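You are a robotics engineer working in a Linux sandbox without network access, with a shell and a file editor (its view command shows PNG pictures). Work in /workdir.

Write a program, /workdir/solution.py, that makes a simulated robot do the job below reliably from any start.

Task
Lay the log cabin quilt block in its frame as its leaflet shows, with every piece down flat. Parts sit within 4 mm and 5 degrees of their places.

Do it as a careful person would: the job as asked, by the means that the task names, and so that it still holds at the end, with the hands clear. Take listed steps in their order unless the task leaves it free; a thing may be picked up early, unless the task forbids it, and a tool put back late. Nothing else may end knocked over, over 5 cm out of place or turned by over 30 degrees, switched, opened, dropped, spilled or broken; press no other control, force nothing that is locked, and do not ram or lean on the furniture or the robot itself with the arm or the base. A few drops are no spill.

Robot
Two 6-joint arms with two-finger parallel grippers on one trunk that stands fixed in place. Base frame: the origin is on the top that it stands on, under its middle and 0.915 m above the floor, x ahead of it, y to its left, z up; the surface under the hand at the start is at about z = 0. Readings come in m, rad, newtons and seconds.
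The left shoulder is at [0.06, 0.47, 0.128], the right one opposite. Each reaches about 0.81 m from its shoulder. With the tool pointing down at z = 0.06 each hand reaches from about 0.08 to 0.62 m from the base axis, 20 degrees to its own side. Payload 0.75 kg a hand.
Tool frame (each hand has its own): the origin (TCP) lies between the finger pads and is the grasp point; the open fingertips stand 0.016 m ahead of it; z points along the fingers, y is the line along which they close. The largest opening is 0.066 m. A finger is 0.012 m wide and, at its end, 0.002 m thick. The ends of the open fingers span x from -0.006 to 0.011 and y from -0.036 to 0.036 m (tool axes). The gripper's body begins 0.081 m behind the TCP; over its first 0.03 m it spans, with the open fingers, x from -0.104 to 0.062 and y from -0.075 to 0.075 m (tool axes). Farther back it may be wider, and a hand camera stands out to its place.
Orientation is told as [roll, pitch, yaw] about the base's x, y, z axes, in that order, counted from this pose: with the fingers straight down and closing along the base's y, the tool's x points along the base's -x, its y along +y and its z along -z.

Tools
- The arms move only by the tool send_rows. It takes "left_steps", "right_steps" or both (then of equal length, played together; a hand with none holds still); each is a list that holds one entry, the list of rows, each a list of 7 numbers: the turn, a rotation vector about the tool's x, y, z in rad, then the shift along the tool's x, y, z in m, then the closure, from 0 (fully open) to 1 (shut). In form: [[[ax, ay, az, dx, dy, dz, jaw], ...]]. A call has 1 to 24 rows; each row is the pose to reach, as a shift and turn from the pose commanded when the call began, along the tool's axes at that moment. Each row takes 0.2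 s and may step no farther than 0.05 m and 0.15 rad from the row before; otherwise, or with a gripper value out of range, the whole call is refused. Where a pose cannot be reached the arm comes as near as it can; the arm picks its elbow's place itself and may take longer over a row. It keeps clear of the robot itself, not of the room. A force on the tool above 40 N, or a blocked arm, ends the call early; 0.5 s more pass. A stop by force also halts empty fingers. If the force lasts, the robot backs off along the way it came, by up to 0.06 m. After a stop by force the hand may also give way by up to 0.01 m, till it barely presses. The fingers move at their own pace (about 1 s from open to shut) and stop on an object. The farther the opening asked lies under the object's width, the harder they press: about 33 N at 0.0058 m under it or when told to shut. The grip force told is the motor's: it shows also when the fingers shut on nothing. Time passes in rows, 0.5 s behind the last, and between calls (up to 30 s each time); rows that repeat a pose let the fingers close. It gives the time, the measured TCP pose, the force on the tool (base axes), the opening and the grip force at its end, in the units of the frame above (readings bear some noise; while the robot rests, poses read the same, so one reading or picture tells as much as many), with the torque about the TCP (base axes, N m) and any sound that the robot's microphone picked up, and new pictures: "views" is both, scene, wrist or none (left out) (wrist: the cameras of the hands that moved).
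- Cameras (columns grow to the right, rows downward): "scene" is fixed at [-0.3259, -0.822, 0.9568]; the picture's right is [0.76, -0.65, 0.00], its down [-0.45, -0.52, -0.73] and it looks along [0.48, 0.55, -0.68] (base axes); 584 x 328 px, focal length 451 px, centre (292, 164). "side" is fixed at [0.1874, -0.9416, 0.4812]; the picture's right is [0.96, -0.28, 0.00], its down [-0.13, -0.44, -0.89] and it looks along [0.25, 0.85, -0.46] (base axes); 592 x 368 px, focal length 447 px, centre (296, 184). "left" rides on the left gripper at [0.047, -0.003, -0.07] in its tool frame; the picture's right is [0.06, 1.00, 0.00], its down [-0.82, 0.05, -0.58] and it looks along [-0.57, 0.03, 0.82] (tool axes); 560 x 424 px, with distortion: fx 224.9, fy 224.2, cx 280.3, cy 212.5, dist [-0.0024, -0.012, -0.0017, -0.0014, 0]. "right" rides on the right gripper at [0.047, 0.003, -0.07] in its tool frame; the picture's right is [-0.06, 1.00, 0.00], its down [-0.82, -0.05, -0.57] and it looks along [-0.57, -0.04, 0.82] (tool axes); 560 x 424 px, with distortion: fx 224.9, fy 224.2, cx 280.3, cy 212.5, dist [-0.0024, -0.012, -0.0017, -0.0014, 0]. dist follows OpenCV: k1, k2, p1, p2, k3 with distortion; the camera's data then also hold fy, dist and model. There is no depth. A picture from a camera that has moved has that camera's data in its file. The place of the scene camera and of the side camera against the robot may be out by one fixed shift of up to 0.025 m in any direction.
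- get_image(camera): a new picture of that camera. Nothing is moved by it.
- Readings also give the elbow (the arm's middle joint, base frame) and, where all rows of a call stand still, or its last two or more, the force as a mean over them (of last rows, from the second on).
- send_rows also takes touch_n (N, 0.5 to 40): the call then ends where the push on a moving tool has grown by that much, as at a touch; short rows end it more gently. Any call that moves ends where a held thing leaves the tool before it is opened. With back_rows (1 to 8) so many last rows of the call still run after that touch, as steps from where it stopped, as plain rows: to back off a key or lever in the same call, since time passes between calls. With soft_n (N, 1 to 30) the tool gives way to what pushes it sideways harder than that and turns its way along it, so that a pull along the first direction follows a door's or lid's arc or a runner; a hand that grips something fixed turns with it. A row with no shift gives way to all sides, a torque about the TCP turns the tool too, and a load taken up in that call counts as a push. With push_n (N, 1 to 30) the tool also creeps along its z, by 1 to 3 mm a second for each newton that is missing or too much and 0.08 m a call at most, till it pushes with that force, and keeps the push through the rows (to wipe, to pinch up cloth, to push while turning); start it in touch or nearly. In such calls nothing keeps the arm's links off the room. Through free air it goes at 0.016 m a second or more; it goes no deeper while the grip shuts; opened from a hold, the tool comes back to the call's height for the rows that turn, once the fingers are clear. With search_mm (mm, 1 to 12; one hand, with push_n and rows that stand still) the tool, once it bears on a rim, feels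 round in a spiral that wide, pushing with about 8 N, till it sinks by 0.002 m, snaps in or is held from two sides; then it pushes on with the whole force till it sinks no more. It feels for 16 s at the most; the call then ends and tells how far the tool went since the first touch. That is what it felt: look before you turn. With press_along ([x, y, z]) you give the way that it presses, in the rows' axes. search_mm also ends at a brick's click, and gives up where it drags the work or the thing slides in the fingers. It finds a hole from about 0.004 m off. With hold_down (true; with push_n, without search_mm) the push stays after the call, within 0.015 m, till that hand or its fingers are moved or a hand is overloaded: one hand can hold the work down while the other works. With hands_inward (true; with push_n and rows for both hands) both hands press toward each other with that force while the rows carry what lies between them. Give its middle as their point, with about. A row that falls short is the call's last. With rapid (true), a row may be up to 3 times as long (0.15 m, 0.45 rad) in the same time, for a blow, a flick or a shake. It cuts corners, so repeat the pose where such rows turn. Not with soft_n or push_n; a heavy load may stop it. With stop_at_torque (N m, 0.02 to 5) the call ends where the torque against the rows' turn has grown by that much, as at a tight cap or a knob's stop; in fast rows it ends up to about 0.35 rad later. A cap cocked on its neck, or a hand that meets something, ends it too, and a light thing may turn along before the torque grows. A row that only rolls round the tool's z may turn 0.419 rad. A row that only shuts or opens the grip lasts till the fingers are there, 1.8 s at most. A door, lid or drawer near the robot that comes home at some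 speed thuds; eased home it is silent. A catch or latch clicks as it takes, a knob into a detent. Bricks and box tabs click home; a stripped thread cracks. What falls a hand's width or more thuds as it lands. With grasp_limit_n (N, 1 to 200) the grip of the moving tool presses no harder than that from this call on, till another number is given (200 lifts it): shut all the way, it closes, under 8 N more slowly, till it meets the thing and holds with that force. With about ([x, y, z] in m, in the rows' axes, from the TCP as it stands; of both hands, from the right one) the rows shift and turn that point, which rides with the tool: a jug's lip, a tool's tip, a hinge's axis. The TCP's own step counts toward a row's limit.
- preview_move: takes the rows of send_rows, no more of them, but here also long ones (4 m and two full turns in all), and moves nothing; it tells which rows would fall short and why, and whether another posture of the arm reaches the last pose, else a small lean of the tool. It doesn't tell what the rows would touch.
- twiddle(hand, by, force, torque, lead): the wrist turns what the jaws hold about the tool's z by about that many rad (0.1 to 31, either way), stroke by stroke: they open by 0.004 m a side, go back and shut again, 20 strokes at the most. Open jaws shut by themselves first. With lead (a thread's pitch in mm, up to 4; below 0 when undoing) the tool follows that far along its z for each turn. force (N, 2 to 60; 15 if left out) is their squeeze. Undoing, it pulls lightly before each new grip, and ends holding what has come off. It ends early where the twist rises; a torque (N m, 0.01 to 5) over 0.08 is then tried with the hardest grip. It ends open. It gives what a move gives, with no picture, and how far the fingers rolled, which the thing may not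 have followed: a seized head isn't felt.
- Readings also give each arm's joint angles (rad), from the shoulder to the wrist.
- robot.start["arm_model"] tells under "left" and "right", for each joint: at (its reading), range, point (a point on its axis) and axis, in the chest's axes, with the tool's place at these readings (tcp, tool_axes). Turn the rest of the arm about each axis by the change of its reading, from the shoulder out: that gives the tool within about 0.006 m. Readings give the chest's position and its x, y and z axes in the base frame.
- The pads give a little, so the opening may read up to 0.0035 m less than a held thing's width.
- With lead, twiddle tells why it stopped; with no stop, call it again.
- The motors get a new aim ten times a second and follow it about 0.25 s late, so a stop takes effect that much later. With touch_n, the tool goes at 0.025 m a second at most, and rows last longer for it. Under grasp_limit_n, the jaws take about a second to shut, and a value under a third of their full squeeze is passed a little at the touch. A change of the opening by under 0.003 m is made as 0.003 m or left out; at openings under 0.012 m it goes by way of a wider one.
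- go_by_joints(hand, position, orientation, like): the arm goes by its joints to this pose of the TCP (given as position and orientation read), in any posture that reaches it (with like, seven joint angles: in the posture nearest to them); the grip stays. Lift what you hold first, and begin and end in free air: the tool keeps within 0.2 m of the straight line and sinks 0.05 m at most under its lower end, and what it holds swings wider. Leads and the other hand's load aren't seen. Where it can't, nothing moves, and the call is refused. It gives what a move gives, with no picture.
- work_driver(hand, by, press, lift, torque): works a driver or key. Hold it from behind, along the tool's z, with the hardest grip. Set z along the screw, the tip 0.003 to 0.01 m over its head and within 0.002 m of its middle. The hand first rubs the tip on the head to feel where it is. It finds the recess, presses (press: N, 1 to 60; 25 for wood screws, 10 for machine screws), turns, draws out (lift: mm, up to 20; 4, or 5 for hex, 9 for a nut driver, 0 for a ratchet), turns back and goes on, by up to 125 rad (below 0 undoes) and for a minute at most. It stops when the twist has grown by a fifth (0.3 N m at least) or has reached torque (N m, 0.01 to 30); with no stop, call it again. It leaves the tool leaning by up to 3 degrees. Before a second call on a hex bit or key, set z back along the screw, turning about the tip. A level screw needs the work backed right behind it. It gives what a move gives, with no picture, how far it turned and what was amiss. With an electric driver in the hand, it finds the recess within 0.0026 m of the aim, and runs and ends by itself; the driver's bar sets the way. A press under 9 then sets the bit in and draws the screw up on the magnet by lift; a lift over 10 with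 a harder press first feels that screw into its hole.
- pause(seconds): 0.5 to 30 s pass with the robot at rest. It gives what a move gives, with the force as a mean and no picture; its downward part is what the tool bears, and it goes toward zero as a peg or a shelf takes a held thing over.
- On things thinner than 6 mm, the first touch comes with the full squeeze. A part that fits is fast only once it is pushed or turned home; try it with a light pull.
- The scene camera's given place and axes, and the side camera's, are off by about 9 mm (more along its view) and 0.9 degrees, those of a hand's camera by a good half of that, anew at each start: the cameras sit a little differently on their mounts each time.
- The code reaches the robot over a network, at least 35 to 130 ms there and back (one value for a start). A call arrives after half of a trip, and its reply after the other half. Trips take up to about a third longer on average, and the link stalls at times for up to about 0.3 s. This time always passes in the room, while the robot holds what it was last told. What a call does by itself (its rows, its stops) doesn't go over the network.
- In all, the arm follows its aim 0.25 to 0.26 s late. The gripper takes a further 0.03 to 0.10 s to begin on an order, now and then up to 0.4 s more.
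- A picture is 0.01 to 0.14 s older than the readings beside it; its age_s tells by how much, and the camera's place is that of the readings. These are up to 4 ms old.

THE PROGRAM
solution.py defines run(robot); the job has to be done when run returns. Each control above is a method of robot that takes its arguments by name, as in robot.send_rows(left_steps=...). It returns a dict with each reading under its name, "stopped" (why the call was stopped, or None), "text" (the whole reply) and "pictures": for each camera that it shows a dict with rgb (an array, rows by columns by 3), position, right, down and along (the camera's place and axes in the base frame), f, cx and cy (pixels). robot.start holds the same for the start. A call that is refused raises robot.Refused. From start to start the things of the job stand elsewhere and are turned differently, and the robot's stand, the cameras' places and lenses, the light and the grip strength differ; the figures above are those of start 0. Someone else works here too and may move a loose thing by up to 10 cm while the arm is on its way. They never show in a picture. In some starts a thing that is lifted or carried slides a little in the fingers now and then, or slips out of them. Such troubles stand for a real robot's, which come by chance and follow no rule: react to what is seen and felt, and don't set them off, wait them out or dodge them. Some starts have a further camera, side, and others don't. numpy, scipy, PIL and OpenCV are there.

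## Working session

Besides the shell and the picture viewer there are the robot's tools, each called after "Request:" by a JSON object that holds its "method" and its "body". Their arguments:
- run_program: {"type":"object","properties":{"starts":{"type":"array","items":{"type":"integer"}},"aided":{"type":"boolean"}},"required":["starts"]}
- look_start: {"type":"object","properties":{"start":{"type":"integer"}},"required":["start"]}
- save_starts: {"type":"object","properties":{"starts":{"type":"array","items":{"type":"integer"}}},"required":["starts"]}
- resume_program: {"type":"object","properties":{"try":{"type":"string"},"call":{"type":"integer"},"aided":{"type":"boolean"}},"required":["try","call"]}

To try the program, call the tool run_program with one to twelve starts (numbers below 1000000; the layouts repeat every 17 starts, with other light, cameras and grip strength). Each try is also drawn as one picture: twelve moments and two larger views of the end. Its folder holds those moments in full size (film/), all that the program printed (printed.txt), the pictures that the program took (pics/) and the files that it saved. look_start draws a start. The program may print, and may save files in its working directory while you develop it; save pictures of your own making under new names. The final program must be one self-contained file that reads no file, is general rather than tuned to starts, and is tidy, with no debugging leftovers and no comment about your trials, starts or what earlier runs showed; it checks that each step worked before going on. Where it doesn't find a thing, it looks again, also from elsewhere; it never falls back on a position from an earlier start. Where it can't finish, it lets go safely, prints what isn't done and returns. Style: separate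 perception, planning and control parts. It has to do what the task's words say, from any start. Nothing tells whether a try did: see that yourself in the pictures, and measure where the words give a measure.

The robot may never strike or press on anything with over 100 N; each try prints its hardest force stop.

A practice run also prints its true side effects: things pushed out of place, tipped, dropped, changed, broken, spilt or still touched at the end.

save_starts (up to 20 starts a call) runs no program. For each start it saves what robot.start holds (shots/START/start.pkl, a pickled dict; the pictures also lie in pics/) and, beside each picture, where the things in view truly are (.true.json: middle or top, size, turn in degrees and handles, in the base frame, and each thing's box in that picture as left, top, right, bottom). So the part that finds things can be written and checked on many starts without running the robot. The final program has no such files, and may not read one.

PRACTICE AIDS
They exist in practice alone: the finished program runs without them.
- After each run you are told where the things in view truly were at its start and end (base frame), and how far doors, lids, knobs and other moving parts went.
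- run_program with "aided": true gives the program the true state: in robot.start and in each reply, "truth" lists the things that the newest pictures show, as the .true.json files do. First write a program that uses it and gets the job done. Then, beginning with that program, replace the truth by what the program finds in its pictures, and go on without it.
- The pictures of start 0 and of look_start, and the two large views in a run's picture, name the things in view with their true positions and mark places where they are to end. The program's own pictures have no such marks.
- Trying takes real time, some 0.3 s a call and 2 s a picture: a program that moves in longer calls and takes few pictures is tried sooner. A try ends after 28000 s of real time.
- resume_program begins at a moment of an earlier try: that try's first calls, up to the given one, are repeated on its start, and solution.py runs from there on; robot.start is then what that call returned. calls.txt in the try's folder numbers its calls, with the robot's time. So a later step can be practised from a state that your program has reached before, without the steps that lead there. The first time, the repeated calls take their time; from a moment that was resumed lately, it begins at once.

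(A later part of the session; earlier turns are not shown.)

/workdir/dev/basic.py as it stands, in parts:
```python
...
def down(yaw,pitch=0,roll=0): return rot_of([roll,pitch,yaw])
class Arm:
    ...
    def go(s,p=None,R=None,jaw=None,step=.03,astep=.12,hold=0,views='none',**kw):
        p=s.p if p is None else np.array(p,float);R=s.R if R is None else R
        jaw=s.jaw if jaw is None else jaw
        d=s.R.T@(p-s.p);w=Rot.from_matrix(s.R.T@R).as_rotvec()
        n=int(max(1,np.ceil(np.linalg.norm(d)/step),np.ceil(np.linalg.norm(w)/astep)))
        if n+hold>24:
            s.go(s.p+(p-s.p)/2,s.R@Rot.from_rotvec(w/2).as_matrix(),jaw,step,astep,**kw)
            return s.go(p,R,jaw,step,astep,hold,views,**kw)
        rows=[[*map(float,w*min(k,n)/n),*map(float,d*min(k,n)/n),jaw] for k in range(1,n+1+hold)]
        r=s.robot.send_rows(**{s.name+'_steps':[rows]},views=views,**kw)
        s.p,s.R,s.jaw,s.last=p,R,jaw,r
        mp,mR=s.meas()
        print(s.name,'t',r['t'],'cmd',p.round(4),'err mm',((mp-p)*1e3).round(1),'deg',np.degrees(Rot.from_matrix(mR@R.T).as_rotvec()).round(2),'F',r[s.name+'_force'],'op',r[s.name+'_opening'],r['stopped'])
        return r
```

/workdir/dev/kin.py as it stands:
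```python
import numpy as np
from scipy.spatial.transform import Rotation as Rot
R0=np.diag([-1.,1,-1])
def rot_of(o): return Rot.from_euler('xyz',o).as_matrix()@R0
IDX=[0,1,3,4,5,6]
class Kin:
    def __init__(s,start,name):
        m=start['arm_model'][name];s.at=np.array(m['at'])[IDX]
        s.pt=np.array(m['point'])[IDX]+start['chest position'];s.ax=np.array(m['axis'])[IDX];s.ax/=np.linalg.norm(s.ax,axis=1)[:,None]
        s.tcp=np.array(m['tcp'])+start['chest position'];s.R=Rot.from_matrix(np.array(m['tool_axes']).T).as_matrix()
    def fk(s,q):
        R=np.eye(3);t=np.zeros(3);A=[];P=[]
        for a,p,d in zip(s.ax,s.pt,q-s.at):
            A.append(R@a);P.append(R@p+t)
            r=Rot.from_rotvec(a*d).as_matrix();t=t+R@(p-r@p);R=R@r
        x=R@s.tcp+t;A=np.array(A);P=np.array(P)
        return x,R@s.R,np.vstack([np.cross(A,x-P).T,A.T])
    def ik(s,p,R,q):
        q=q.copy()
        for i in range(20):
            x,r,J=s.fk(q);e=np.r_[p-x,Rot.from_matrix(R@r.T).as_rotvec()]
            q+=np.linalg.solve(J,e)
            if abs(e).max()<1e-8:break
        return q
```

View /workdir/v/p.png

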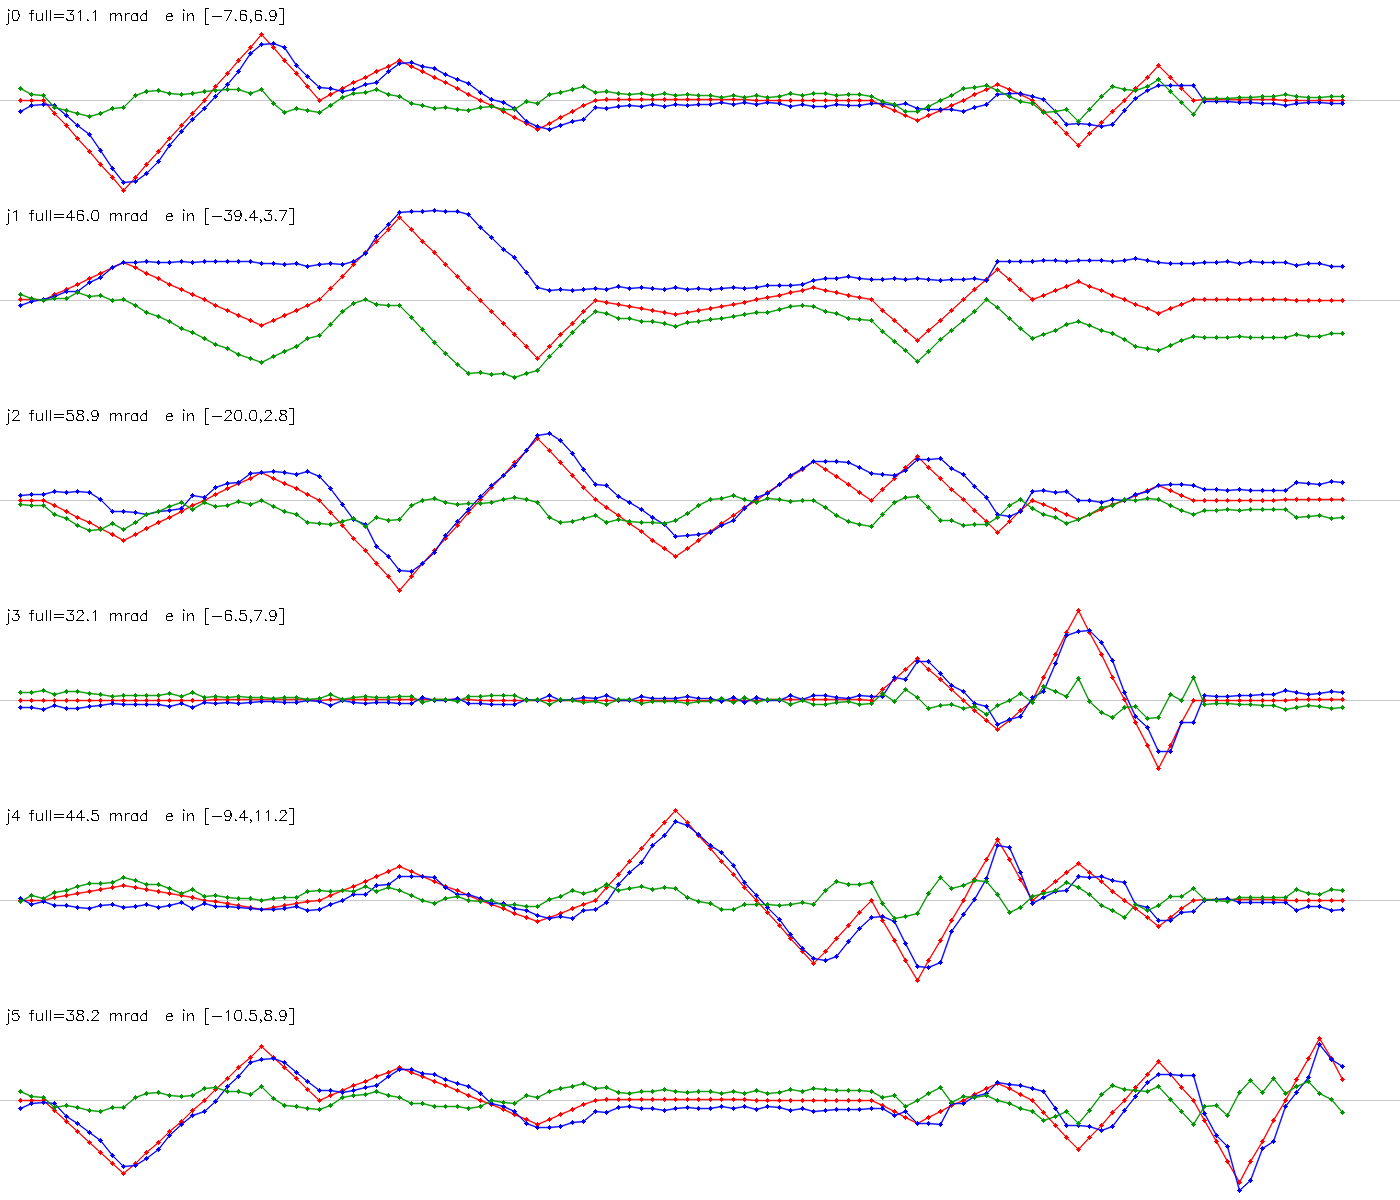

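```bash
cd /workdir; python3 -c "
import cv2,numpy as np,pickle,glob
o=pickle.load(open('runs/006_start0/out.pkl','rb'))
o=[e for e in o if e['tag'] in('yaw','jaw')]
ims=[e['r']['pictures']['right']['rgb'][::-1,::-1,::-1] for e in [o[0],o[1],o[2],o[5],o[6],o[8]]]
cv2.imwrite(f'v/r.png',np.vstack([np.hstack(ims[r*3:r*3+3]) for r in range(2)]))
"
```

```text
(no output)
```

View /workdir/v/r.png

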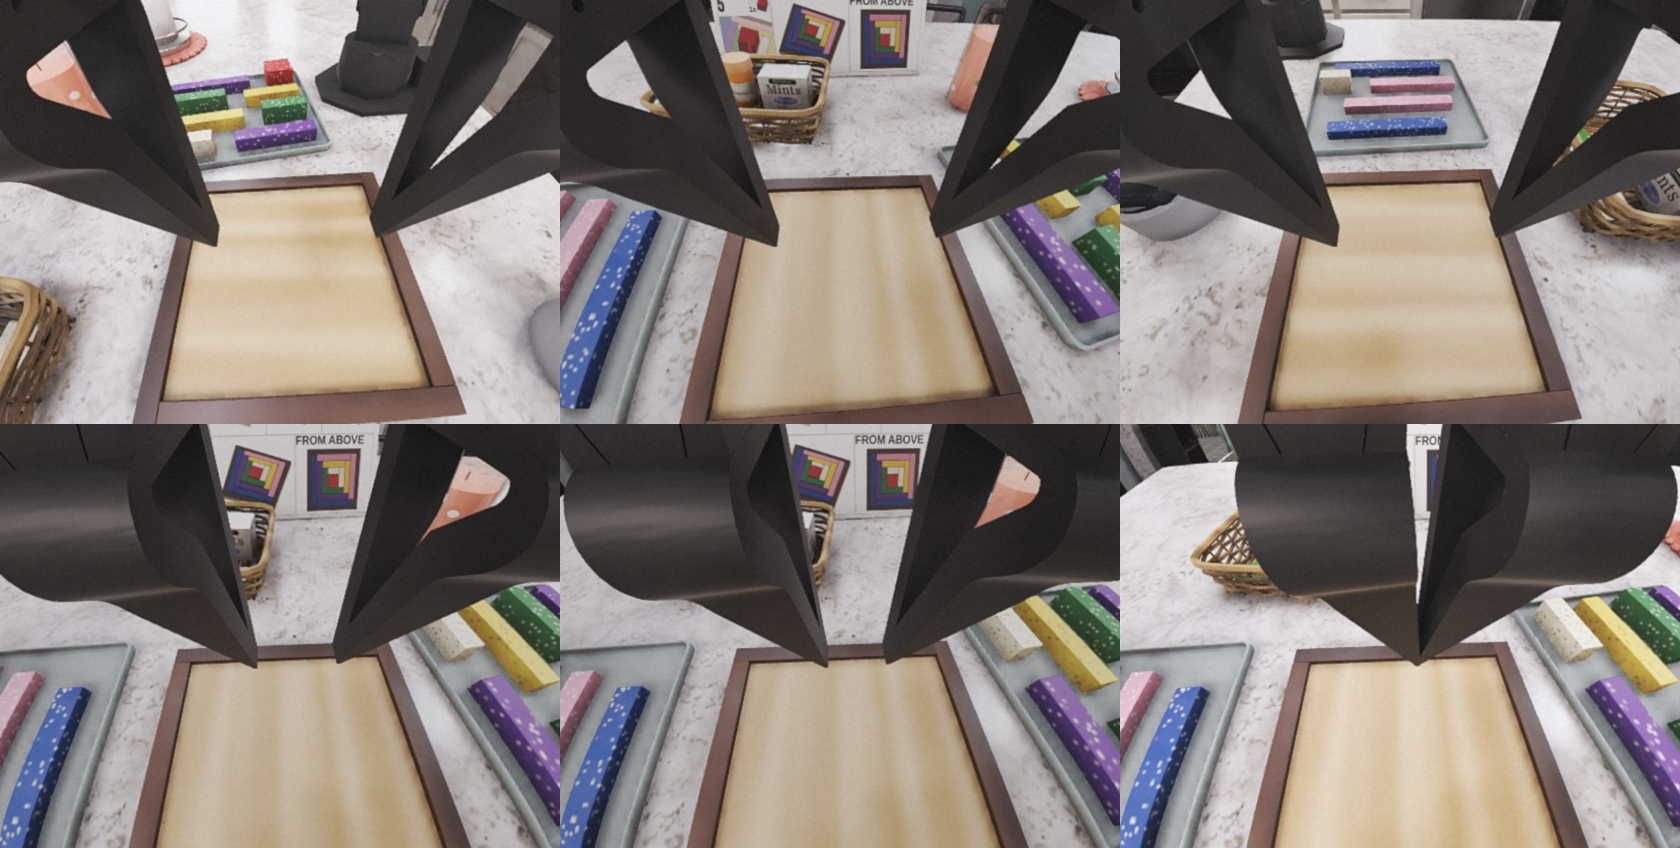

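```bash
cd /workdir; python3 -c "
import cv2,numpy as np,pickle,glob
o=pickle.load(open('runs/006_start0/out.pkl','rb'))
o=[e for e in o if e['tag'] in('yaw','jaw')]
g=lambda i:np.ascontiguousarray(o[i]['r']['pictures']['right']['rgb'][::-1,::-1,::-1])
z=lambda im,x,y:cv2.resize(im[y:y+80,x:x+100],None,fx=5,fy=5,interpolation=cv2.INTER_CUBIC)
ims=[z(g(0),380,344),z(g(0),120,344),z(g(0),310,165),z(g(0),160,175),z(g(6),440,230),z(g(1),0,340)]
cv2.imwrite(f'v/r.png',np.vstack([np.hstack(ims[r*3:r*3+3]) for r in range(2)]))
print(g(0)[330,150:185,1]);print(g(0)[370:424,300,1])
"
```

```text
[186 187 181 136  89  85  88  88  88  88  89  92  92  90  93  94  94  96
  97  96  95  96  80  48  42  76 153 170 172 179 182 189 192 194 198]
[192 191 192 189 187 189 191 188 186 187 186 180 181 182 176 170 166 165
 160 153 145 140 138 127 107  69  79  94  94  97  96  96  98 101 101  99
 100 101 101 104 106 104 101 100 102 103 101 102 102 101 103 101 100 102]
```

View /workdir/v/r.png

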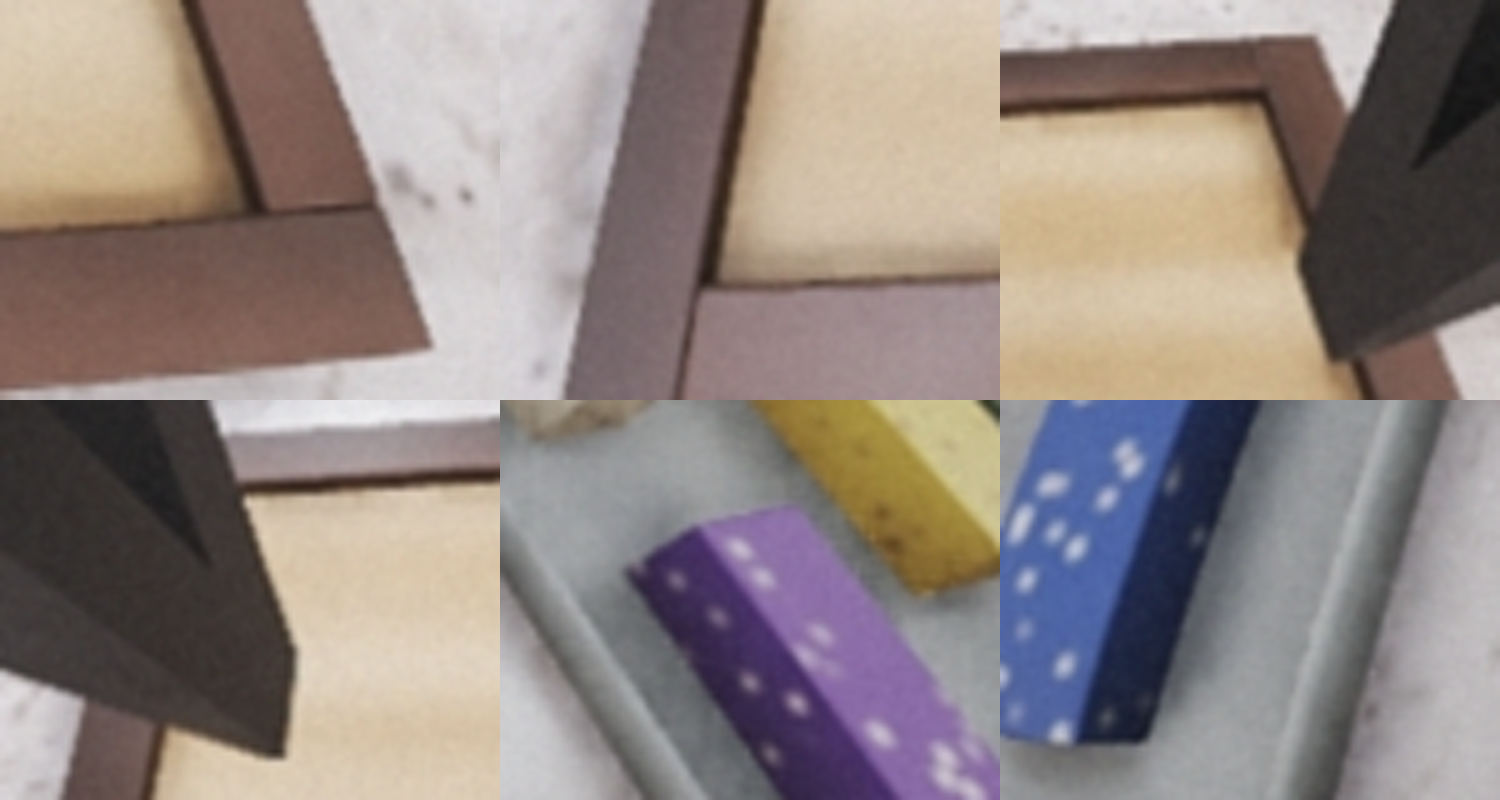

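```bash
cd /workdir; cat > dev/vis0.py <<'EOF'
import numpy as np,cv2
from scipy.spatial.transform import Rotation as Rot
from scipy.optimize import least_squares
from scipy.ndimage import map_coordinates
def pose(R=np.eye(3),p=(0,0,0)):
    T=np.eye(4);T[:3,:3]=R;T[:3,3]=p;return T
def twist(x): return pose(Rot.from_rotvec(x[3:]).as_matrix(),x[:3])
def untwist(T): return np.r_[T[:3,3],Rot.from_matrix(T[:3,:3]).as_rotvec()]
inv=np.linalg.inv
def app(T,P): return P@T[:3,:3].T+T[:3,3]
class View:
    def __init__(s,p):
        s.p=p;s.img=p['rgb'].astype(np.float32)
        s.T=pose(Rot.from_matrix(np.c_[p['right'],p['down'],p['along']]).as_matrix(),p['position'])
    def proj(s,P):
        p=s.p;k1,k2,p1,p2,k3=p['dist'];x=P[...,0]/P[...,2];y=P[...,1]/P[...,2];r=x*x+y*y
        g=1+r*(k1+r*(k2+r*k3))
        return np.stack([p['f']*(x*g+2*p1*x*y+p2*(r+2*x*x))+p['cx'],p['fy']*(y*g+p1*(r+2*y*y)+2*p2*x*y)+p['cy']],-1)
    def samp(s,uv):
        return np.stack([map_coordinates(s.img[...,c],[uv[...,1],uv[...,0]],order=1,mode='nearest') for c in range(3)],-1)
EOF
cat > dev/a2.py <<'EOF'
import pickle,sys; sys.path.insert(0,'dev')
from vis0 import *; from kin import *
np.set_printoptions(suppress=True,linewidth=200)
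def frame_pts(g):
    # g: outer half, inner half, floor z ; returns points, tangents, outward, kind
    P=[];Tn=[];O=[];K=[]
    t=np.linspace(-.9,.9,40)
    for k in range(4):
        R=Rot.from_euler('z',k*np.pi/2).as_matrix()
        for kind,(h,z) in enumerate([(g[0],.023),(g[1],.023),(g[1],g[2])]):
            P.append(np.c_[t*0+h,t*(.118 if kind==0 else .1),t*0+z]@R.T);Tn+= [R[:,1]]*40;O+=[R[:,0]]*40;K+=[kind]*40
    return np.vstack(P),np.array(Tn),np.array(O),np.array(K)
def measure(v,T,g,rng):
    P,Tn,O,K=frame_pts(g);cam=inv(T)[:3,3]
    facing=((cam-P)*O).sum(1)
    ok=np.where(K==0,facing<0,np.where(K==1,facing>0,facing<0))
    Pc=app(T,P);uv=v.proj(Pc);n=v.proj(app(T,P+O*1e-4))-uv;t=v.proj(app(T,P+Tn*1e-4))-uv;t/=np.linalg.norm(t,axis=1)[:,None]
    nn=np.c_[-t[:,1],t[:,0]];nn*=np.sign((nn*n).sum(1))[:,None];nn[K>0]*=-1
    H,W=v.img.shape[:2]
    ok&=(uv[:,0]>4)&(uv[:,0]<W-4)&(uv[:,1]>4)&(uv[:,1]<H-4)&(Pc[:,2]>.03)
    s=np.arange(-rng-2,rng+2.01,.25)
    pr=np.mean([v.samp(uv[:,None]+nn[:,None]*s[:,None]+t[:,None]*a) for a in(-1,0,1)],0)
    y=pr.mean(2);gr=y[:,8:]-y[:,:-8];sc=s[4:-4]
    i=gr[:,4:-4].argmax(1)+4;a=np.arange(len(i))
    w=np.clip(gr[a[:,None],i[:,None]+np.arange(-4,5)]-.5*gr[a,i][:,None],0,None);d=sc[i]+(w*np.arange(-4,5)).sum(1)/(w.sum(1)+1e-9)*.25
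    col=pr[a,np.clip(i-8,0,None)]
    ok&=(gr[a,i]>35)&(col[:,0]>col[:,1]*1.08)&(pr[a,np.clip(i+14,0,len(s)-1)].mean(1)>110)
    return ok,uv+nn*d[:,None],nn
def fit(v,T,g):
    for rng in(25,15,8,4,3):
        ok,uv,nn=measure(v,T,g,rng);P=frame_pts(g)[0][ok]
        f=lambda x:((v.proj(app(T@twist(x),P))-uv[ok])*nn[ok]).sum(1)
        r=least_squares(f,np.zeros(6),loss='cauchy',f_scale=rng/6);T=T@twist(r.x)
    return T,(ok,uv,nn),r.fun
if __name__=='__main__':
    o=pickle.load(open('runs/006_start0/out.pkl','rb'))
    o=[e for e in o if 'right' in e['r']['pictures']]
    F=pose(Rot.from_euler('z',-1,degrees=True).as_matrix(),[.255,-.1,0]);g=np.array([.118,.101,.016])
    D=[]
    for e in o:
        v=View(e['r']['pictures']['right']);T,m,res=fit(v,inv(v.T)@F,g);D.append((e,v,T,m))
        Tc=F@inv(T);tool=pose(rot_of(e['r']['right_orientation']),e['r']['right_position']);X=inv(tool)@v.T;tt=Tc@inv(X)
        print(e['tag'],m[0].sum(),np.median(abs(res)).round(2),((Tc-v.T)[:3,3]*1e3).round(1),'tcp',((tt-tool)[:3,3]*1e3).round(1),np.degrees(Rot.from_matrix(Tc[:3,:3]@v.T[:3,:3].T).as_rotvec()).round(2)) if len(D)%3==0 or e['tag'] in('yaw','start') else 0
    S=[d for d in D if d[0]['tag'] in('yaw','start','high')]
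    def f(x):
        gg=np.r_[.118,x[:2]];P=frame_pts(gg)[0]
        return np.concatenate([((v.proj(app(T@twist(x[3+6*i:9+6*i]),P[m[0]]))-m[1][m[0]])*m[2][m[0]]).sum(1)+x[2] for i,(e,v,T,m) in enumerate(S)])
    r=least_squares(f,np.r_[g[1:],0,np.zeros(6*len(S))],loss='cauchy',f_scale=.3);print(r.x[:3],np.median(abs(r.fun)))
EOF
python3 dev/a2.py
```

```text
start 200 0.13 [-2.3  9.7 -4.7] tcp [ 0.2  8.8 -3. ] [ 0.15 -2.06 -1.26]
low 221 0.28 [-5.3 12.4 -3.3] tcp [-2.8 12.6 -1.6] [ 0.53 -2.03 -0.46]
ax0 194 0.3 [-5.4 12.5 -3.5] tcp [-2.9 12.7 -1.7] [ 0.47 -2.07 -0.44]
ax0 197 0.28 [-5.3 12.4 -3.4] tcp [-2.9 12.7 -1.7] [ 0.51 -2.01 -0.43]
ax0 212 0.3 [-5.4 12.4 -3.7] tcp [-2.8 12.8 -2. ] [ 0.57 -2.1  -0.36]
ax0 201 0.3 [-5.4 12.4 -3.6] tcp [-2.9 12.7 -1.9] [ 0.53 -2.05 -0.37]
ax1 203 0.28 [-5.4 12.5 -3.4] tcp [-2.9 12.8 -1.6] [ 0.56 -2.06 -0.46]
ax1 193 0.3 [-5.2 11.9 -3.7] tcp [-2.7 12.3 -2. ] [ 0.59 -2.02 -0.36]
ax1 200 0.32 [-5.1 11.9 -3.7] tcp [-2.6 12.3 -2. ] [ 0.55 -2.05 -0.36]
ax1 218 0.28 [-4.9 12.6 -3.5] tcp [-2.4 12.7 -1.8] [ 0.46 -2.01 -0.44]
ax2 208 0.26 [-5.2 12.4 -3.7] tcp [-2.7 12.6 -2. ] [ 0.5  -2.03 -0.43]
ax2 215 0.28 [-5.1 12.2 -3.4] tcp [-2.6 12.5 -1.7] [ 0.54 -2.05 -0.48]
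ax2 200 0.28 [-5.4 12.1 -3.2] tcp [-3.  12.5 -1.5] [ 0.55 -1.98 -0.36]
ax2 208 0.28 [-5.5 12.3 -3.6] tcp [-3.  12.6 -1.8] [ 0.51 -2.09 -0.4 ]
rot0 204 0.29 [-5.5 12.5 -3.5] tcp [-3.  12.7 -1.8] [ 0.47 -2.03 -0.4 ]
rot0 207 0.28 [-5.  12.6 -3.6] tcp [-2.5 12.8 -1.9] [ 0.46 -2.06 -0.45]
rot1 202 0.3 [-5.5 12.3 -3.6] tcp [-2.9 12.6 -1.9] [ 0.48 -2.08 -0.45]
rot1 208 0.29 [-5.4 12.6 -3.7] tcp [-2.9 12.9 -2. ] [ 0.51 -2.08 -0.39]
rot2 197 0.29 [-5.4 11.9 -3.5] tcp [-2.8 12.2 -1.8] [ 0.54 -2.08 -0.4 ]
rot2 194 0.28 [-5.3 12.  -3.4] tcp [-2.8 12.4 -1.7] [ 0.57 -2.04 -0.35]
rot2 200 0.3 [-5.1 12.  -3.5] tcp [-2.6 12.3 -1.8] [ 0.56 -2.07 -0.39]
yaw 242 0.23 [ 5.7  8.5 -1.2] tcp [ 8.3  9.  -1.6] [ 0.44 -2.42 -0.43]
yaw 200 0.27 [-4.9 12.5 -3.7] tcp [-2.4 12.5 -2. ] [ 0.42 -2.07 -0.59]
yaw 218 0.26 [-9.4  0.6 -2. ] tcp [-6.1  0.4 -1.9] [-0.11 -2.25 -0.54]
yaw 253 0.24 [ 2.3 -3.6  0.3] tcp [ 5.4 -3.2 -1.7] [-0.11 -2.5  -0.68]
jaw 173 0.24 [-4.9 11.6 -3.6] tcp [-2.3 11.5 -1.8] [ 0.41 -2.11 -0.59]
jaw 182 0.25 [-5.3 11.9 -3.9] tcp [-2.7 11.8 -2.1] [ 0.34 -2.17 -0.62]
[ 0.10053475  0.0176342  -0.051857  ] 0.07697810985729905
```

```bash
cd /workdir; sed -i 's/^        print(s.name/        if 0: print(s.name/' dev/basic.py; cat dev/basic.py > solution.py; cat >> solution.py <<'EOF'
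def run(robot):
    A={n:Arm(robot,n) for n in('left','right')}
    T={t['name']:t for t in robot.start['truth']}
    out=[];rng=np.random.default_rng(0)
    def rec(a,r,tag):
        out.append(dict(arm=a.name,tag=tag,p=a.p.copy(),R=a.R.copy(),r=r))
        if r['stopped'] or 'out of reach' in r['text']: print(tag,r['text'])
    rec(A['left'],robot.start,'start')
    for n,p0 in(('left',[.25,.22,.2]),('right',[.25,-.25,.2])):
        a=A[n];r=robot.go_by_joints(hand=n,position=p0,orientation=[0,0,0]);a.p,a.R=np.array(p0),down(0);rec(a,r,'joints')
    c=np.array(T['quilt block frame']['centre'])*[1,1,0]
    def wig(a,p,yaw,n=12):
        rec(a,a.go(p,down(yaw),views='wrist'),'station')
        for i in range(n):
            rec(a,a.go(p+rng.uniform(-.022,.022,3),Rot.from_rotvec(rng.uniform(-.03,.03,3)).as_matrix()@down(yaw)),'wig')
    a=A['left']
    for p in([.12,.24,.16],[.25,.3,.09],[.25,.12,.09],[.25,-.03,.09]): wig(a,np.array(p),0)
    rec(a,a.go([.25,.25,.2],down(0)),'park')
    a=A['right']
    rec(a,a.go([.25,-.4,.2],down(0),views='wrist'),'station')
    for p in([.22,-.48,.1],[.38,-.42,.1],[.28,-.3,.1]): wig(a,np.array(p),0)
    for d,yaw in(([0,-.09,.09],0),([0,.09,.09],0),([.09,0,.09],1.57),([-.09,0,.09],1.57)): wig(a,c+d,yaw)
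    for d in([-.06,-.085,.065],[-.06,-.05,.06],[-.06,-.12,.06],[.085,-.085,.06],[.085,.085,.06],[-.06,.085,.06]):
        rec(a,a.go(c+d,down(0),views='wrist'),'close')
    pickle.dump(out,open('out.pkl','wb'))
EOF
```

```text
(no output)
```

Request:
{"method": "run_program", "body": {"starts": [0,3,10], "aided": true}}

```text
start 0: the program ran to its end; ended at 153 s after 153 calls; force stops 0; side effects: quilt frame is still touched; picture: runs/007_start0/film.png
truly, at the start (base frame, m): quilt block frame middle [0.255, -0.1, 0.012], turned -1.0 degrees; long blue log middle [0.259, 0.295, 0.013], turned 1.0 degrees; short blue log middle [0.251, 0.114, 0.013], turned 1.0 degrees; long pink log middle [0.272, 0.175, 0.013], turned 1.0 degrees; short pink log middle [0.3, 0.235, 0.013], turned 1.0 degrees; long purple log middle [0.372, -0.479, 0.017], turned 7.0 degrees; short purple log middle [0.255, -0.312, 0.017], turned 7.0 degrees; long yellow log middle [0.367, -0.359, 0.017], turned 7.0 degrees; short yellow log middle [0.256, -0.433, 0.017], turned 7.0 degrees; long green log middle [0.387, -0.417, 0.021], turned 7.0 degrees; short green log middle [0.237, -0.375, 0.021], turned 7.0 degrees; long cream log middle [0.385, -0.297, 0.021], turned 7.0 degrees; short cream log middle [0.168, 0.233, 0.021], turned 1.0 degrees; red hearth square middle [0.24, -0.495, 0.025], turned 7.0 degrees; long log tray middle [0.261, 0.202, 0.007], turned -89.0 degrees; cocoa packet middle [0.511, -0.034, 0.01], turned -98.0 degrees
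truly, at the end (base frame, m): quilt block frame middle [0.253, -0.102, 0.012], turned -1.0 degrees; long blue log middle [0.29, 0.293, 0.013], turned 1.0 degrees; short blue log middle [0.251, 0.114, 0.013], turned 1.0 degrees; long pink log middle [0.272, 0.175, 0.013], turned 1.0 degrees; short pink log middle [0.3, 0.235, 0.013], turned 1.0 degrees; long purple log middle [0.372, -0.479, 0.017], turned 7.0 degrees; short purple log middle [0.255, -0.312, 0.017], turned 7.0 degrees; long yellow log middle [0.367, -0.359, 0.017], turned 7.0 degrees; short yellow log middle [0.256, -0.433, 0.017], turned 7.0 degrees; long green log middle [0.387, -0.417, 0.021], turned 7.0 degrees; short green log middle [0.237, -0.375, 0.021], turned 7.0 degrees; long cream log middle [0.385, -0.297, 0.021], turned 7.0 degrees; short cream log middle [0.168, 0.233, 0.021], turned 1.0 degrees; red hearth square middle [0.24, -0.495, 0.025], turned 7.0 degrees; long log tray middle [0.261, 0.202, 0.007], turned -89.0 degrees; second island drawer middle [0.093, -0.2, -0.172], slid to 0.0 (shut 0.0, open 0.4)
truly, parts that move: second island drawer slides from 0 (shut) to 400 (open) mm: 0 at the start, 0 to 0 on the way, 0 at the end

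start 3: the program ran to its end; ended at 160 s after 153 calls; force stops 0; side effects: none; picture: runs/007_start3/film.png
truly, at the start (base frame, m): quilt block frame middle [0.291, -0.122, 0.012], turned -89.0 degrees; long blue log middle [0.243, 0.31, 0.013], turned 10.0 degrees; short blue log middle [0.262, 0.131, 0.013], turned 10.0 degrees; long pink log middle [0.274, 0.194, 0.013], turned 10.0 degrees; short pink log middle [0.293, 0.258, 0.013], turned 10.0 degrees; long purple log middle [0.371, -0.507, 0.017], turned -6.0 degrees; short purple log middle [0.295, -0.318, 0.017], turned -6.0 degrees; long yellow log middle [0.394, -0.389, 0.017], turned -6.0 degrees; short yellow log middle [0.269, -0.436, 0.017], turned -6.0 degrees; long green log middle [0.401, -0.45, 0.021], turned -6.0 degrees; short green log middle [0.264, -0.375, 0.021], turned -6.0 degrees; long cream log middle [0.425, -0.332, 0.021], turned -6.0 degrees; short cream log middle [0.163, 0.235, 0.021], turned 10.0 degrees; red hearth square middle [0.239, -0.493, 0.025], turned -6.0 degrees; cocoa packet middle [0.511, -0.034, 0.01], turned -98.0 degrees; long log tray middle [0.259, 0.218, 0.007], turned -80.0 degrees
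truly, at the end (base frame, m): quilt block frame middle [0.29, -0.122, 0.012], turned -89.0 degrees; long blue log middle [0.243, 0.31, 0.013], turned 10.0 degrees; short blue log middle [0.262, 0.131, 0.013], turned 10.0 degrees; long pink log middle [0.274, 0.194, 0.013], turned 10.0 degrees; short pink log middle [0.293, 0.258, 0.013], turned 10.0 degrees; long purple log middle [0.371, -0.507, 0.017], turned -6.0 degrees; short purple log middle [0.295, -0.318, 0.017], turned -6.0 degrees; long yellow log middle [0.394, -0.389, 0.017], turned -6.0 degrees; short yellow log middle [0.269, -0.436, 0.017], turned -6.0 degrees; long green log middle [0.401, -0.45, 0.021], turned -6.0 degrees; short green log middle [0.264, -0.375, 0.021], turned -6.0 degrees; long cream log middle [0.425, -0.332, 0.021], turned -6.0 degrees; short cream log middle [0.163, 0.235, 0.021], turned 10.0 degrees; red hearth square middle [0.239, -0.493, 0.025], turned -6.0 degrees; long log tray middle [0.259, 0.218, 0.007], turned -80.0 degrees; cocoa packet middle [0.511, -0.034, 0.01], turned -98.0 degrees
truly, parts that move: second island drawer slides from 0 (shut) to 400 (open) mm: 0 at the start, 0 to 0 on the way, 0 at the end

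start 10: the program ran to its end; ended at 163 s after 153 calls; force stops 0; side effects: none; picture: runs/007_start10/film.png
truly, at the start (base frame, m): quilt block frame middle [0.219, -0.059, 0.012], turned -179.0 degrees; long blue log middle [0.26, 0.327, 0.013], turned -8.0 degrees; short blue log middle [0.223, 0.15, 0.013], turned -8.0 degrees; long pink log middle [0.253, 0.206, 0.013], turned -8.0 degrees; short pink log middle [0.292, 0.262, 0.013], turned -8.0 degrees; long purple log middle [0.378, -0.422, 0.017], turned 1.0 degrees; short purple log middle [0.28, -0.243, 0.017], turned 1.0 degrees; long yellow log middle [0.387, -0.302, 0.017], turned 1.0 degrees; short yellow log middle [0.268, -0.363, 0.017], turned 1.0 degrees; long green log middle [0.4, -0.362, 0.021], turned 1.0 degrees; short green log middle [0.256, -0.303, 0.021], turned 1.0 degrees; long cream log middle [0.411, -0.242, 0.021], turned 1.0 degrees; short cream log middle [0.161, 0.28, 0.021], turned -8.0 degrees; red hearth square middle [0.245, -0.424, 0.025], turned 1.0 degrees; short log tray middle [0.334, -0.336, 0.007], turned -89.0 degrees; long log tray middle [0.247, 0.234, 0.007], turned -98.0 degrees
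truly, at the end (base frame, m): quilt block frame middle [0.217, -0.059, 0.012], turned -179.0 degrees; long blue log middle [0.26, 0.327, 0.013], turned -8.0 degrees; short blue log middle [0.223, 0.15, 0.013], turned -8.0 degrees; long pink log middle [0.253, 0.206, 0.013], turned -8.0 degrees; short pink log middle [0.292, 0.262, 0.013], turned -8.0 degrees; long purple log middle [0.378, -0.422, 0.017], turned 1.0 degrees; short purple log middle [0.28, -0.243, 0.017], turned 1.0 degrees; long yellow log middle [0.387, -0.302, 0.017], turned 1.0 degrees; short yellow log middle [0.268, -0.363, 0.017], turned 1.0 degrees; long green log middle [0.4, -0.362, 0.021], turned 1.0 degrees; short green log middle [0.256, -0.303, 0.021], turned 1.0 degrees; long cream log middle [0.411, -0.242, 0.021], turned 1.0 degrees; short cream log middle [0.161, 0.28, 0.021], turned -8.0 degrees; red hearth square middle [0.245, -0.424, 0.025], turned 1.0 degrees; long log tray middle [0.247, 0.234, 0.007], turned -98.0 degrees; second island drawer middle [0.093, -0.15, -0.172], slid to 0.0 (shut 0.0, open 0.4)
truly, parts that move: second island drawer slides from 0 (shut) to 400 (open) mm: 0 at the start, 0 to 0 on the way, 0 at the end
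```

```bash
cd /workdir; cat > dev/a3.py <<'EOF'
import pickle,sys,cv2,glob; sys.path.insert(0,'dev')
from kin import *
np.set_printoptions(suppress=True,linewidth=200)
for f in sorted(glob.glob('runs/*/out.pkl'))[-3:]:
  o=pickle.load(open(f,'rb'));print(f)
  for n in('left','right'):
    K=Kin(o[0]['r'],n);G=[];last=None
    for e in o[1:]:
        if e['arm']!=n: continue
        r=e['r'];q=np.array(r[n+'_joint angles'])[IDX]
        qm=K.ik(np.array(r[n+'_position']),rot_of(r[n+'_orientation']),q);qc=K.ik(e['p'],e['R'],q)
        if e['tag']=='station': G.append([])
        if e['tag']=='wig': G[-1].append((qc-qm,qm-last,qm,e['p']))
        last=qm
    for g in G:
        if not g: continue
        E,D,Q,P=map(np.array,zip(*g));s=''
        for j in range(6):
            lo=E[D[:,j]<-.004,j]*1e3;hi=E[D[:,j]>.004,j]*1e3
            s+=f' |{lo.mean():6.1f}{hi.mean():6.1f} ({np.r_[lo-lo.mean(),hi-hi.mean()].std():.1f})'
        print(n[0],f'r={np.hypot(P[:,0].mean()-.06,abs(P[:,1].mean()-(.47 if n=="left" else -.47))):.2f}',s)
EOF
python3 dev/a3.py 2>/dev/null; python3 -c "
import cv2,numpy as np,pickle,glob
o=pickle.load(open(sorted(glob.glob('runs/*/out.pkl'))[-2],'rb'))
ims=[e['r']['pictures']['right']['rgb'][::-1,::-1,::-1] for e in o if e['tag']=='close']
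cv2.imwrite(f'v/r.png',np.vstack([np.hstack(ims[r*3:r*3+3]) for r in range(2)]))
"
```

```text
runs/007_start0/out.pkl
l r=0.24  |  -4.5   4.2 (3.9) | -26.2   1.1 (2.4) | -13.6   6.1 (2.8) |  -3.2   4.5 (1.3) |  -8.1   7.4 (2.3) |  -2.3   3.5 (5.4)
l r=0.25  |  -3.9   4.1 (4.8) | -25.0   4.7 (4.1) | -17.4   1.9 (3.2) |  -4.6   2.9 (2.9) |  -1.2   4.5 (2.8) |  -3.0   3.8 (7.3)
l r=0.40  |  -2.0   4.9 (1.8) | -39.4  -2.5 (5.3) | -17.8   5.9 (4.5) |  -4.2   2.3 (1.6) |  -4.4   5.8 (3.9) |  -2.6   5.9 (3.9)
l r=0.53  |  -0.9   4.7 (1.1) | -51.3  -8.5 (9.3) | -18.0   3.8 (8.7) |  -4.4   3.2 (2.1) |  -2.4   8.2 (3.9) |  -2.1   4.7 (3.0)
r r=0.16  |  -9.1   3.1 (5.9) | -20.8   4.0 (4.3) | -12.9   3.8 (2.7) |  -2.0   3.9 (2.6) |  -2.9   7.3 (3.7) |  -5.5   2.5 (5.7)
r r=0.33  |  -6.8   5.1 (2.2) | -29.9   1.5 (3.5) | -17.0   1.0 (2.2) |  -3.0   3.4 (2.7) |  -3.3   9.5 (3.6) |  -6.8   6.2 (3.8)
r r=0.28  |  -4.4   2.9 (2.5) | -26.8   2.8 (3.3) | -16.8   0.2 (3.0) |  -1.9   0.7 (1.8) |  -5.4   6.9 (2.8) |  -3.6   4.8 (2.5)
r r=0.34  |  -2.3   3.0 (3.2) | -33.3   1.0 (1.4) | -14.2   3.1 (3.4) |  -2.0   1.9 (1.6) |  -4.5   3.4 (4.1) |  -1.1   2.4 (3.1)
r r=0.50  |  -5.9   2.6 (1.3) | -47.2  -1.4 (4.2) | -17.8   2.4 (5.4) |  -2.6   3.2 (3.1) |  -6.1   4.1 (4.0) |  -5.0   2.6 (1.4)
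r r=0.47  |  -5.3   0.7 (1.4) | -38.6  -3.5 (7.7) | -14.3   5.2 (5.2) |  -0.1   3.7 (1.2) |  -6.3   1.8 (4.7) |  -6.4   0.7 (3.0)
r r=0.38  |  -5.0   4.7 (3.0) | -38.1  -0.9 (2.6) | -16.4   2.5 (2.4) |  -4.0   3.1 (2.5) |  -4.3   7.6 (3.2) |  -4.9   5.2 (4.5)
runs/007_start10/out.pkl
l r=0.24  |  -2.4   4.1 (2.6) | -22.9   3.2 (1.8) | -15.0   3.2 (2.8) |  -5.3   4.5 (2.0) |  -8.4   7.1 (3.8) |  -1.8   5.7 (1.6)
l r=0.25  |  -4.4   5.5 (1.9) | -24.1   4.1 (3.4) | -14.8   0.5 (3.2) |  -2.6   4.3 (2.5) |  -5.0   6.2 (2.7) |  -3.8   2.9 (4.1)
l r=0.40  |  -3.4   3.4 (2.0) | -35.8  -4.8 (4.9) | -12.3   2.4 (2.5) |  -4.3   4.5 (1.7) |  -5.3   3.4 (2.5) |  -3.4   5.6 (2.7)
l r=0.53  |  -1.5   3.2 (1.1) | -47.5  -0.9 (3.1) | -18.6  -0.8 (8.4) |  -4.5   2.8 (1.9) |  -2.3   9.3 (5.1) |  -0.7   5.8 (2.9)
r r=0.16  |  -4.2   4.4 (4.0) | -14.4   7.4 (2.8) | -17.1   3.4 (2.1) |  -2.3   3.7 (2.2) |  -5.9   6.2 (2.2) |  -1.2   3.2 (4.5)
r r=0.33  |  -4.0   3.5 (1.9) | -29.5   0.8 (3.9) | -15.3   3.1 (2.2) |  -2.1   4.2 (2.6) |  -4.7   6.1 (2.5) |  -4.8   3.3 (3.5)
r r=0.28  |  -2.3   3.5 (1.4) | -22.3   3.3 (4.1) | -18.2   1.8 (2.5) |  -1.7   2.2 (1.9) |  -5.3   5.1 (3.0) |  -2.6   5.6 (2.8)
r r=0.35  |  -3.5   4.0 (1.6) | -32.8  -1.0 (1.9) | -15.4   4.4 (2.4) |  -3.9   3.2 (1.9) |  -5.4   4.8 (2.7) |  -2.9   6.2 (2.7)
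r r=0.53  |  -2.7   4.1 (1.1) | -51.0  -5.1 (2.1) | -17.8   6.1 (4.1) |  -4.2   4.3 (2.6) |  -6.8   3.3 (4.6) |  -3.3   4.9 (3.4)
r r=0.48  |  -2.2   3.2 (1.1) | -45.9  -3.3 (2.0) | -15.6   4.2 (2.6) |   0.5   4.3 (3.0) |  -4.4   2.2 (2.9) |  -3.8   2.3 (3.3)
r r=0.42  |  -4.0   2.3 (1.9) | -39.4  -1.7 (1.7) | -19.1   2.7 (4.4) |  -4.3   6.1 (2.6) |  -4.4   9.3 (3.1) |  -6.1   4.2 (3.5)
runs/007_start3/out.pkl
l r=0.24  |  -2.8   2.6 (3.1) | -22.9   4.4 (1.3) | -14.9   2.6 (1.4) |  -3.0   1.9 (1.8) |  -7.1   8.1 (2.6) |  -1.8   4.1 (4.2)
l r=0.25  |  -5.8   2.9 (2.8) | -27.6   3.8 (2.4) | -16.6   2.7 (1.7) |  -3.9   2.4 (2.5) | -10.7   5.1 (3.7) |  -5.0   1.4 (4.3)
l r=0.40  |  -5.4   2.9 (2.0) | -39.5  -2.8 (5.6) | -14.3   4.7 (3.6) |  -2.8   4.6 (1.8) |  -6.7   6.8 (2.1) |  -4.5   4.1 (2.9)
l r=0.53  |  -2.7   5.8 (0.9) | -48.8  -5.3 (2.8) | -13.1  -0.1 (4.5) |  -4.5   0.7 (3.3) |  -4.6   5.8 (2.2) |  -2.7   7.4 (2.6)
r r=0.16  |  -1.7   7.4 (3.4) | -16.1   7.8 (2.8) | -18.1   1.3 (1.1) |  -3.0   4.9 (2.3) |  -4.1   7.4 (1.8) |   1.7   6.1 (4.2)
r r=0.33  |  -3.0   4.9 (1.8) | -29.5   0.9 (3.4) | -16.3   3.6 (3.3) |  -1.9   2.2 (1.6) |  -5.8   8.9 (3.2) |  -1.6   4.0 (1.8)
r r=0.28  |  -3.6   3.7 (2.6) | -26.8   3.3 (2.4) | -15.5   3.2 (1.2) |  -2.9   0.6 (2.1) |  -7.5   5.2 (1.9) |  -1.5   4.1 (3.1)
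r r=0.34  |  -5.1   5.8 (1.8) | -32.8   0.4 (2.3) | -16.8   3.5 (2.7) |  -3.2   3.6 (2.8) |  -4.8   6.0 (3.4) |  -4.6   7.7 (2.9)
r r=0.49  |  -4.0   4.2 (0.9) | -49.1  -4.3 (1.4) | -15.4   5.3 (2.3) |  -4.4   3.0 (2.7) |  -7.7   5.9 (2.2) |  -4.1   3.5 (1.6)
r r=0.47  |  -3.9   3.0 (1.0) | -44.0  -3.1 (2.8) | -18.5   4.9 (2.6) |  -2.8   2.9 (2.7) |  -4.9   5.7 (3.3) |  -0.4   3.1 (2.5)
r r=0.38  |  -6.1   3.7 (1.4) | -36.4   0.5 (2.1) | -18.7   3.3 (2.6) |  -2.1   3.3 (2.1) |  -5.9   7.9 (3.3) |  -6.1   3.4 (2.8)
```

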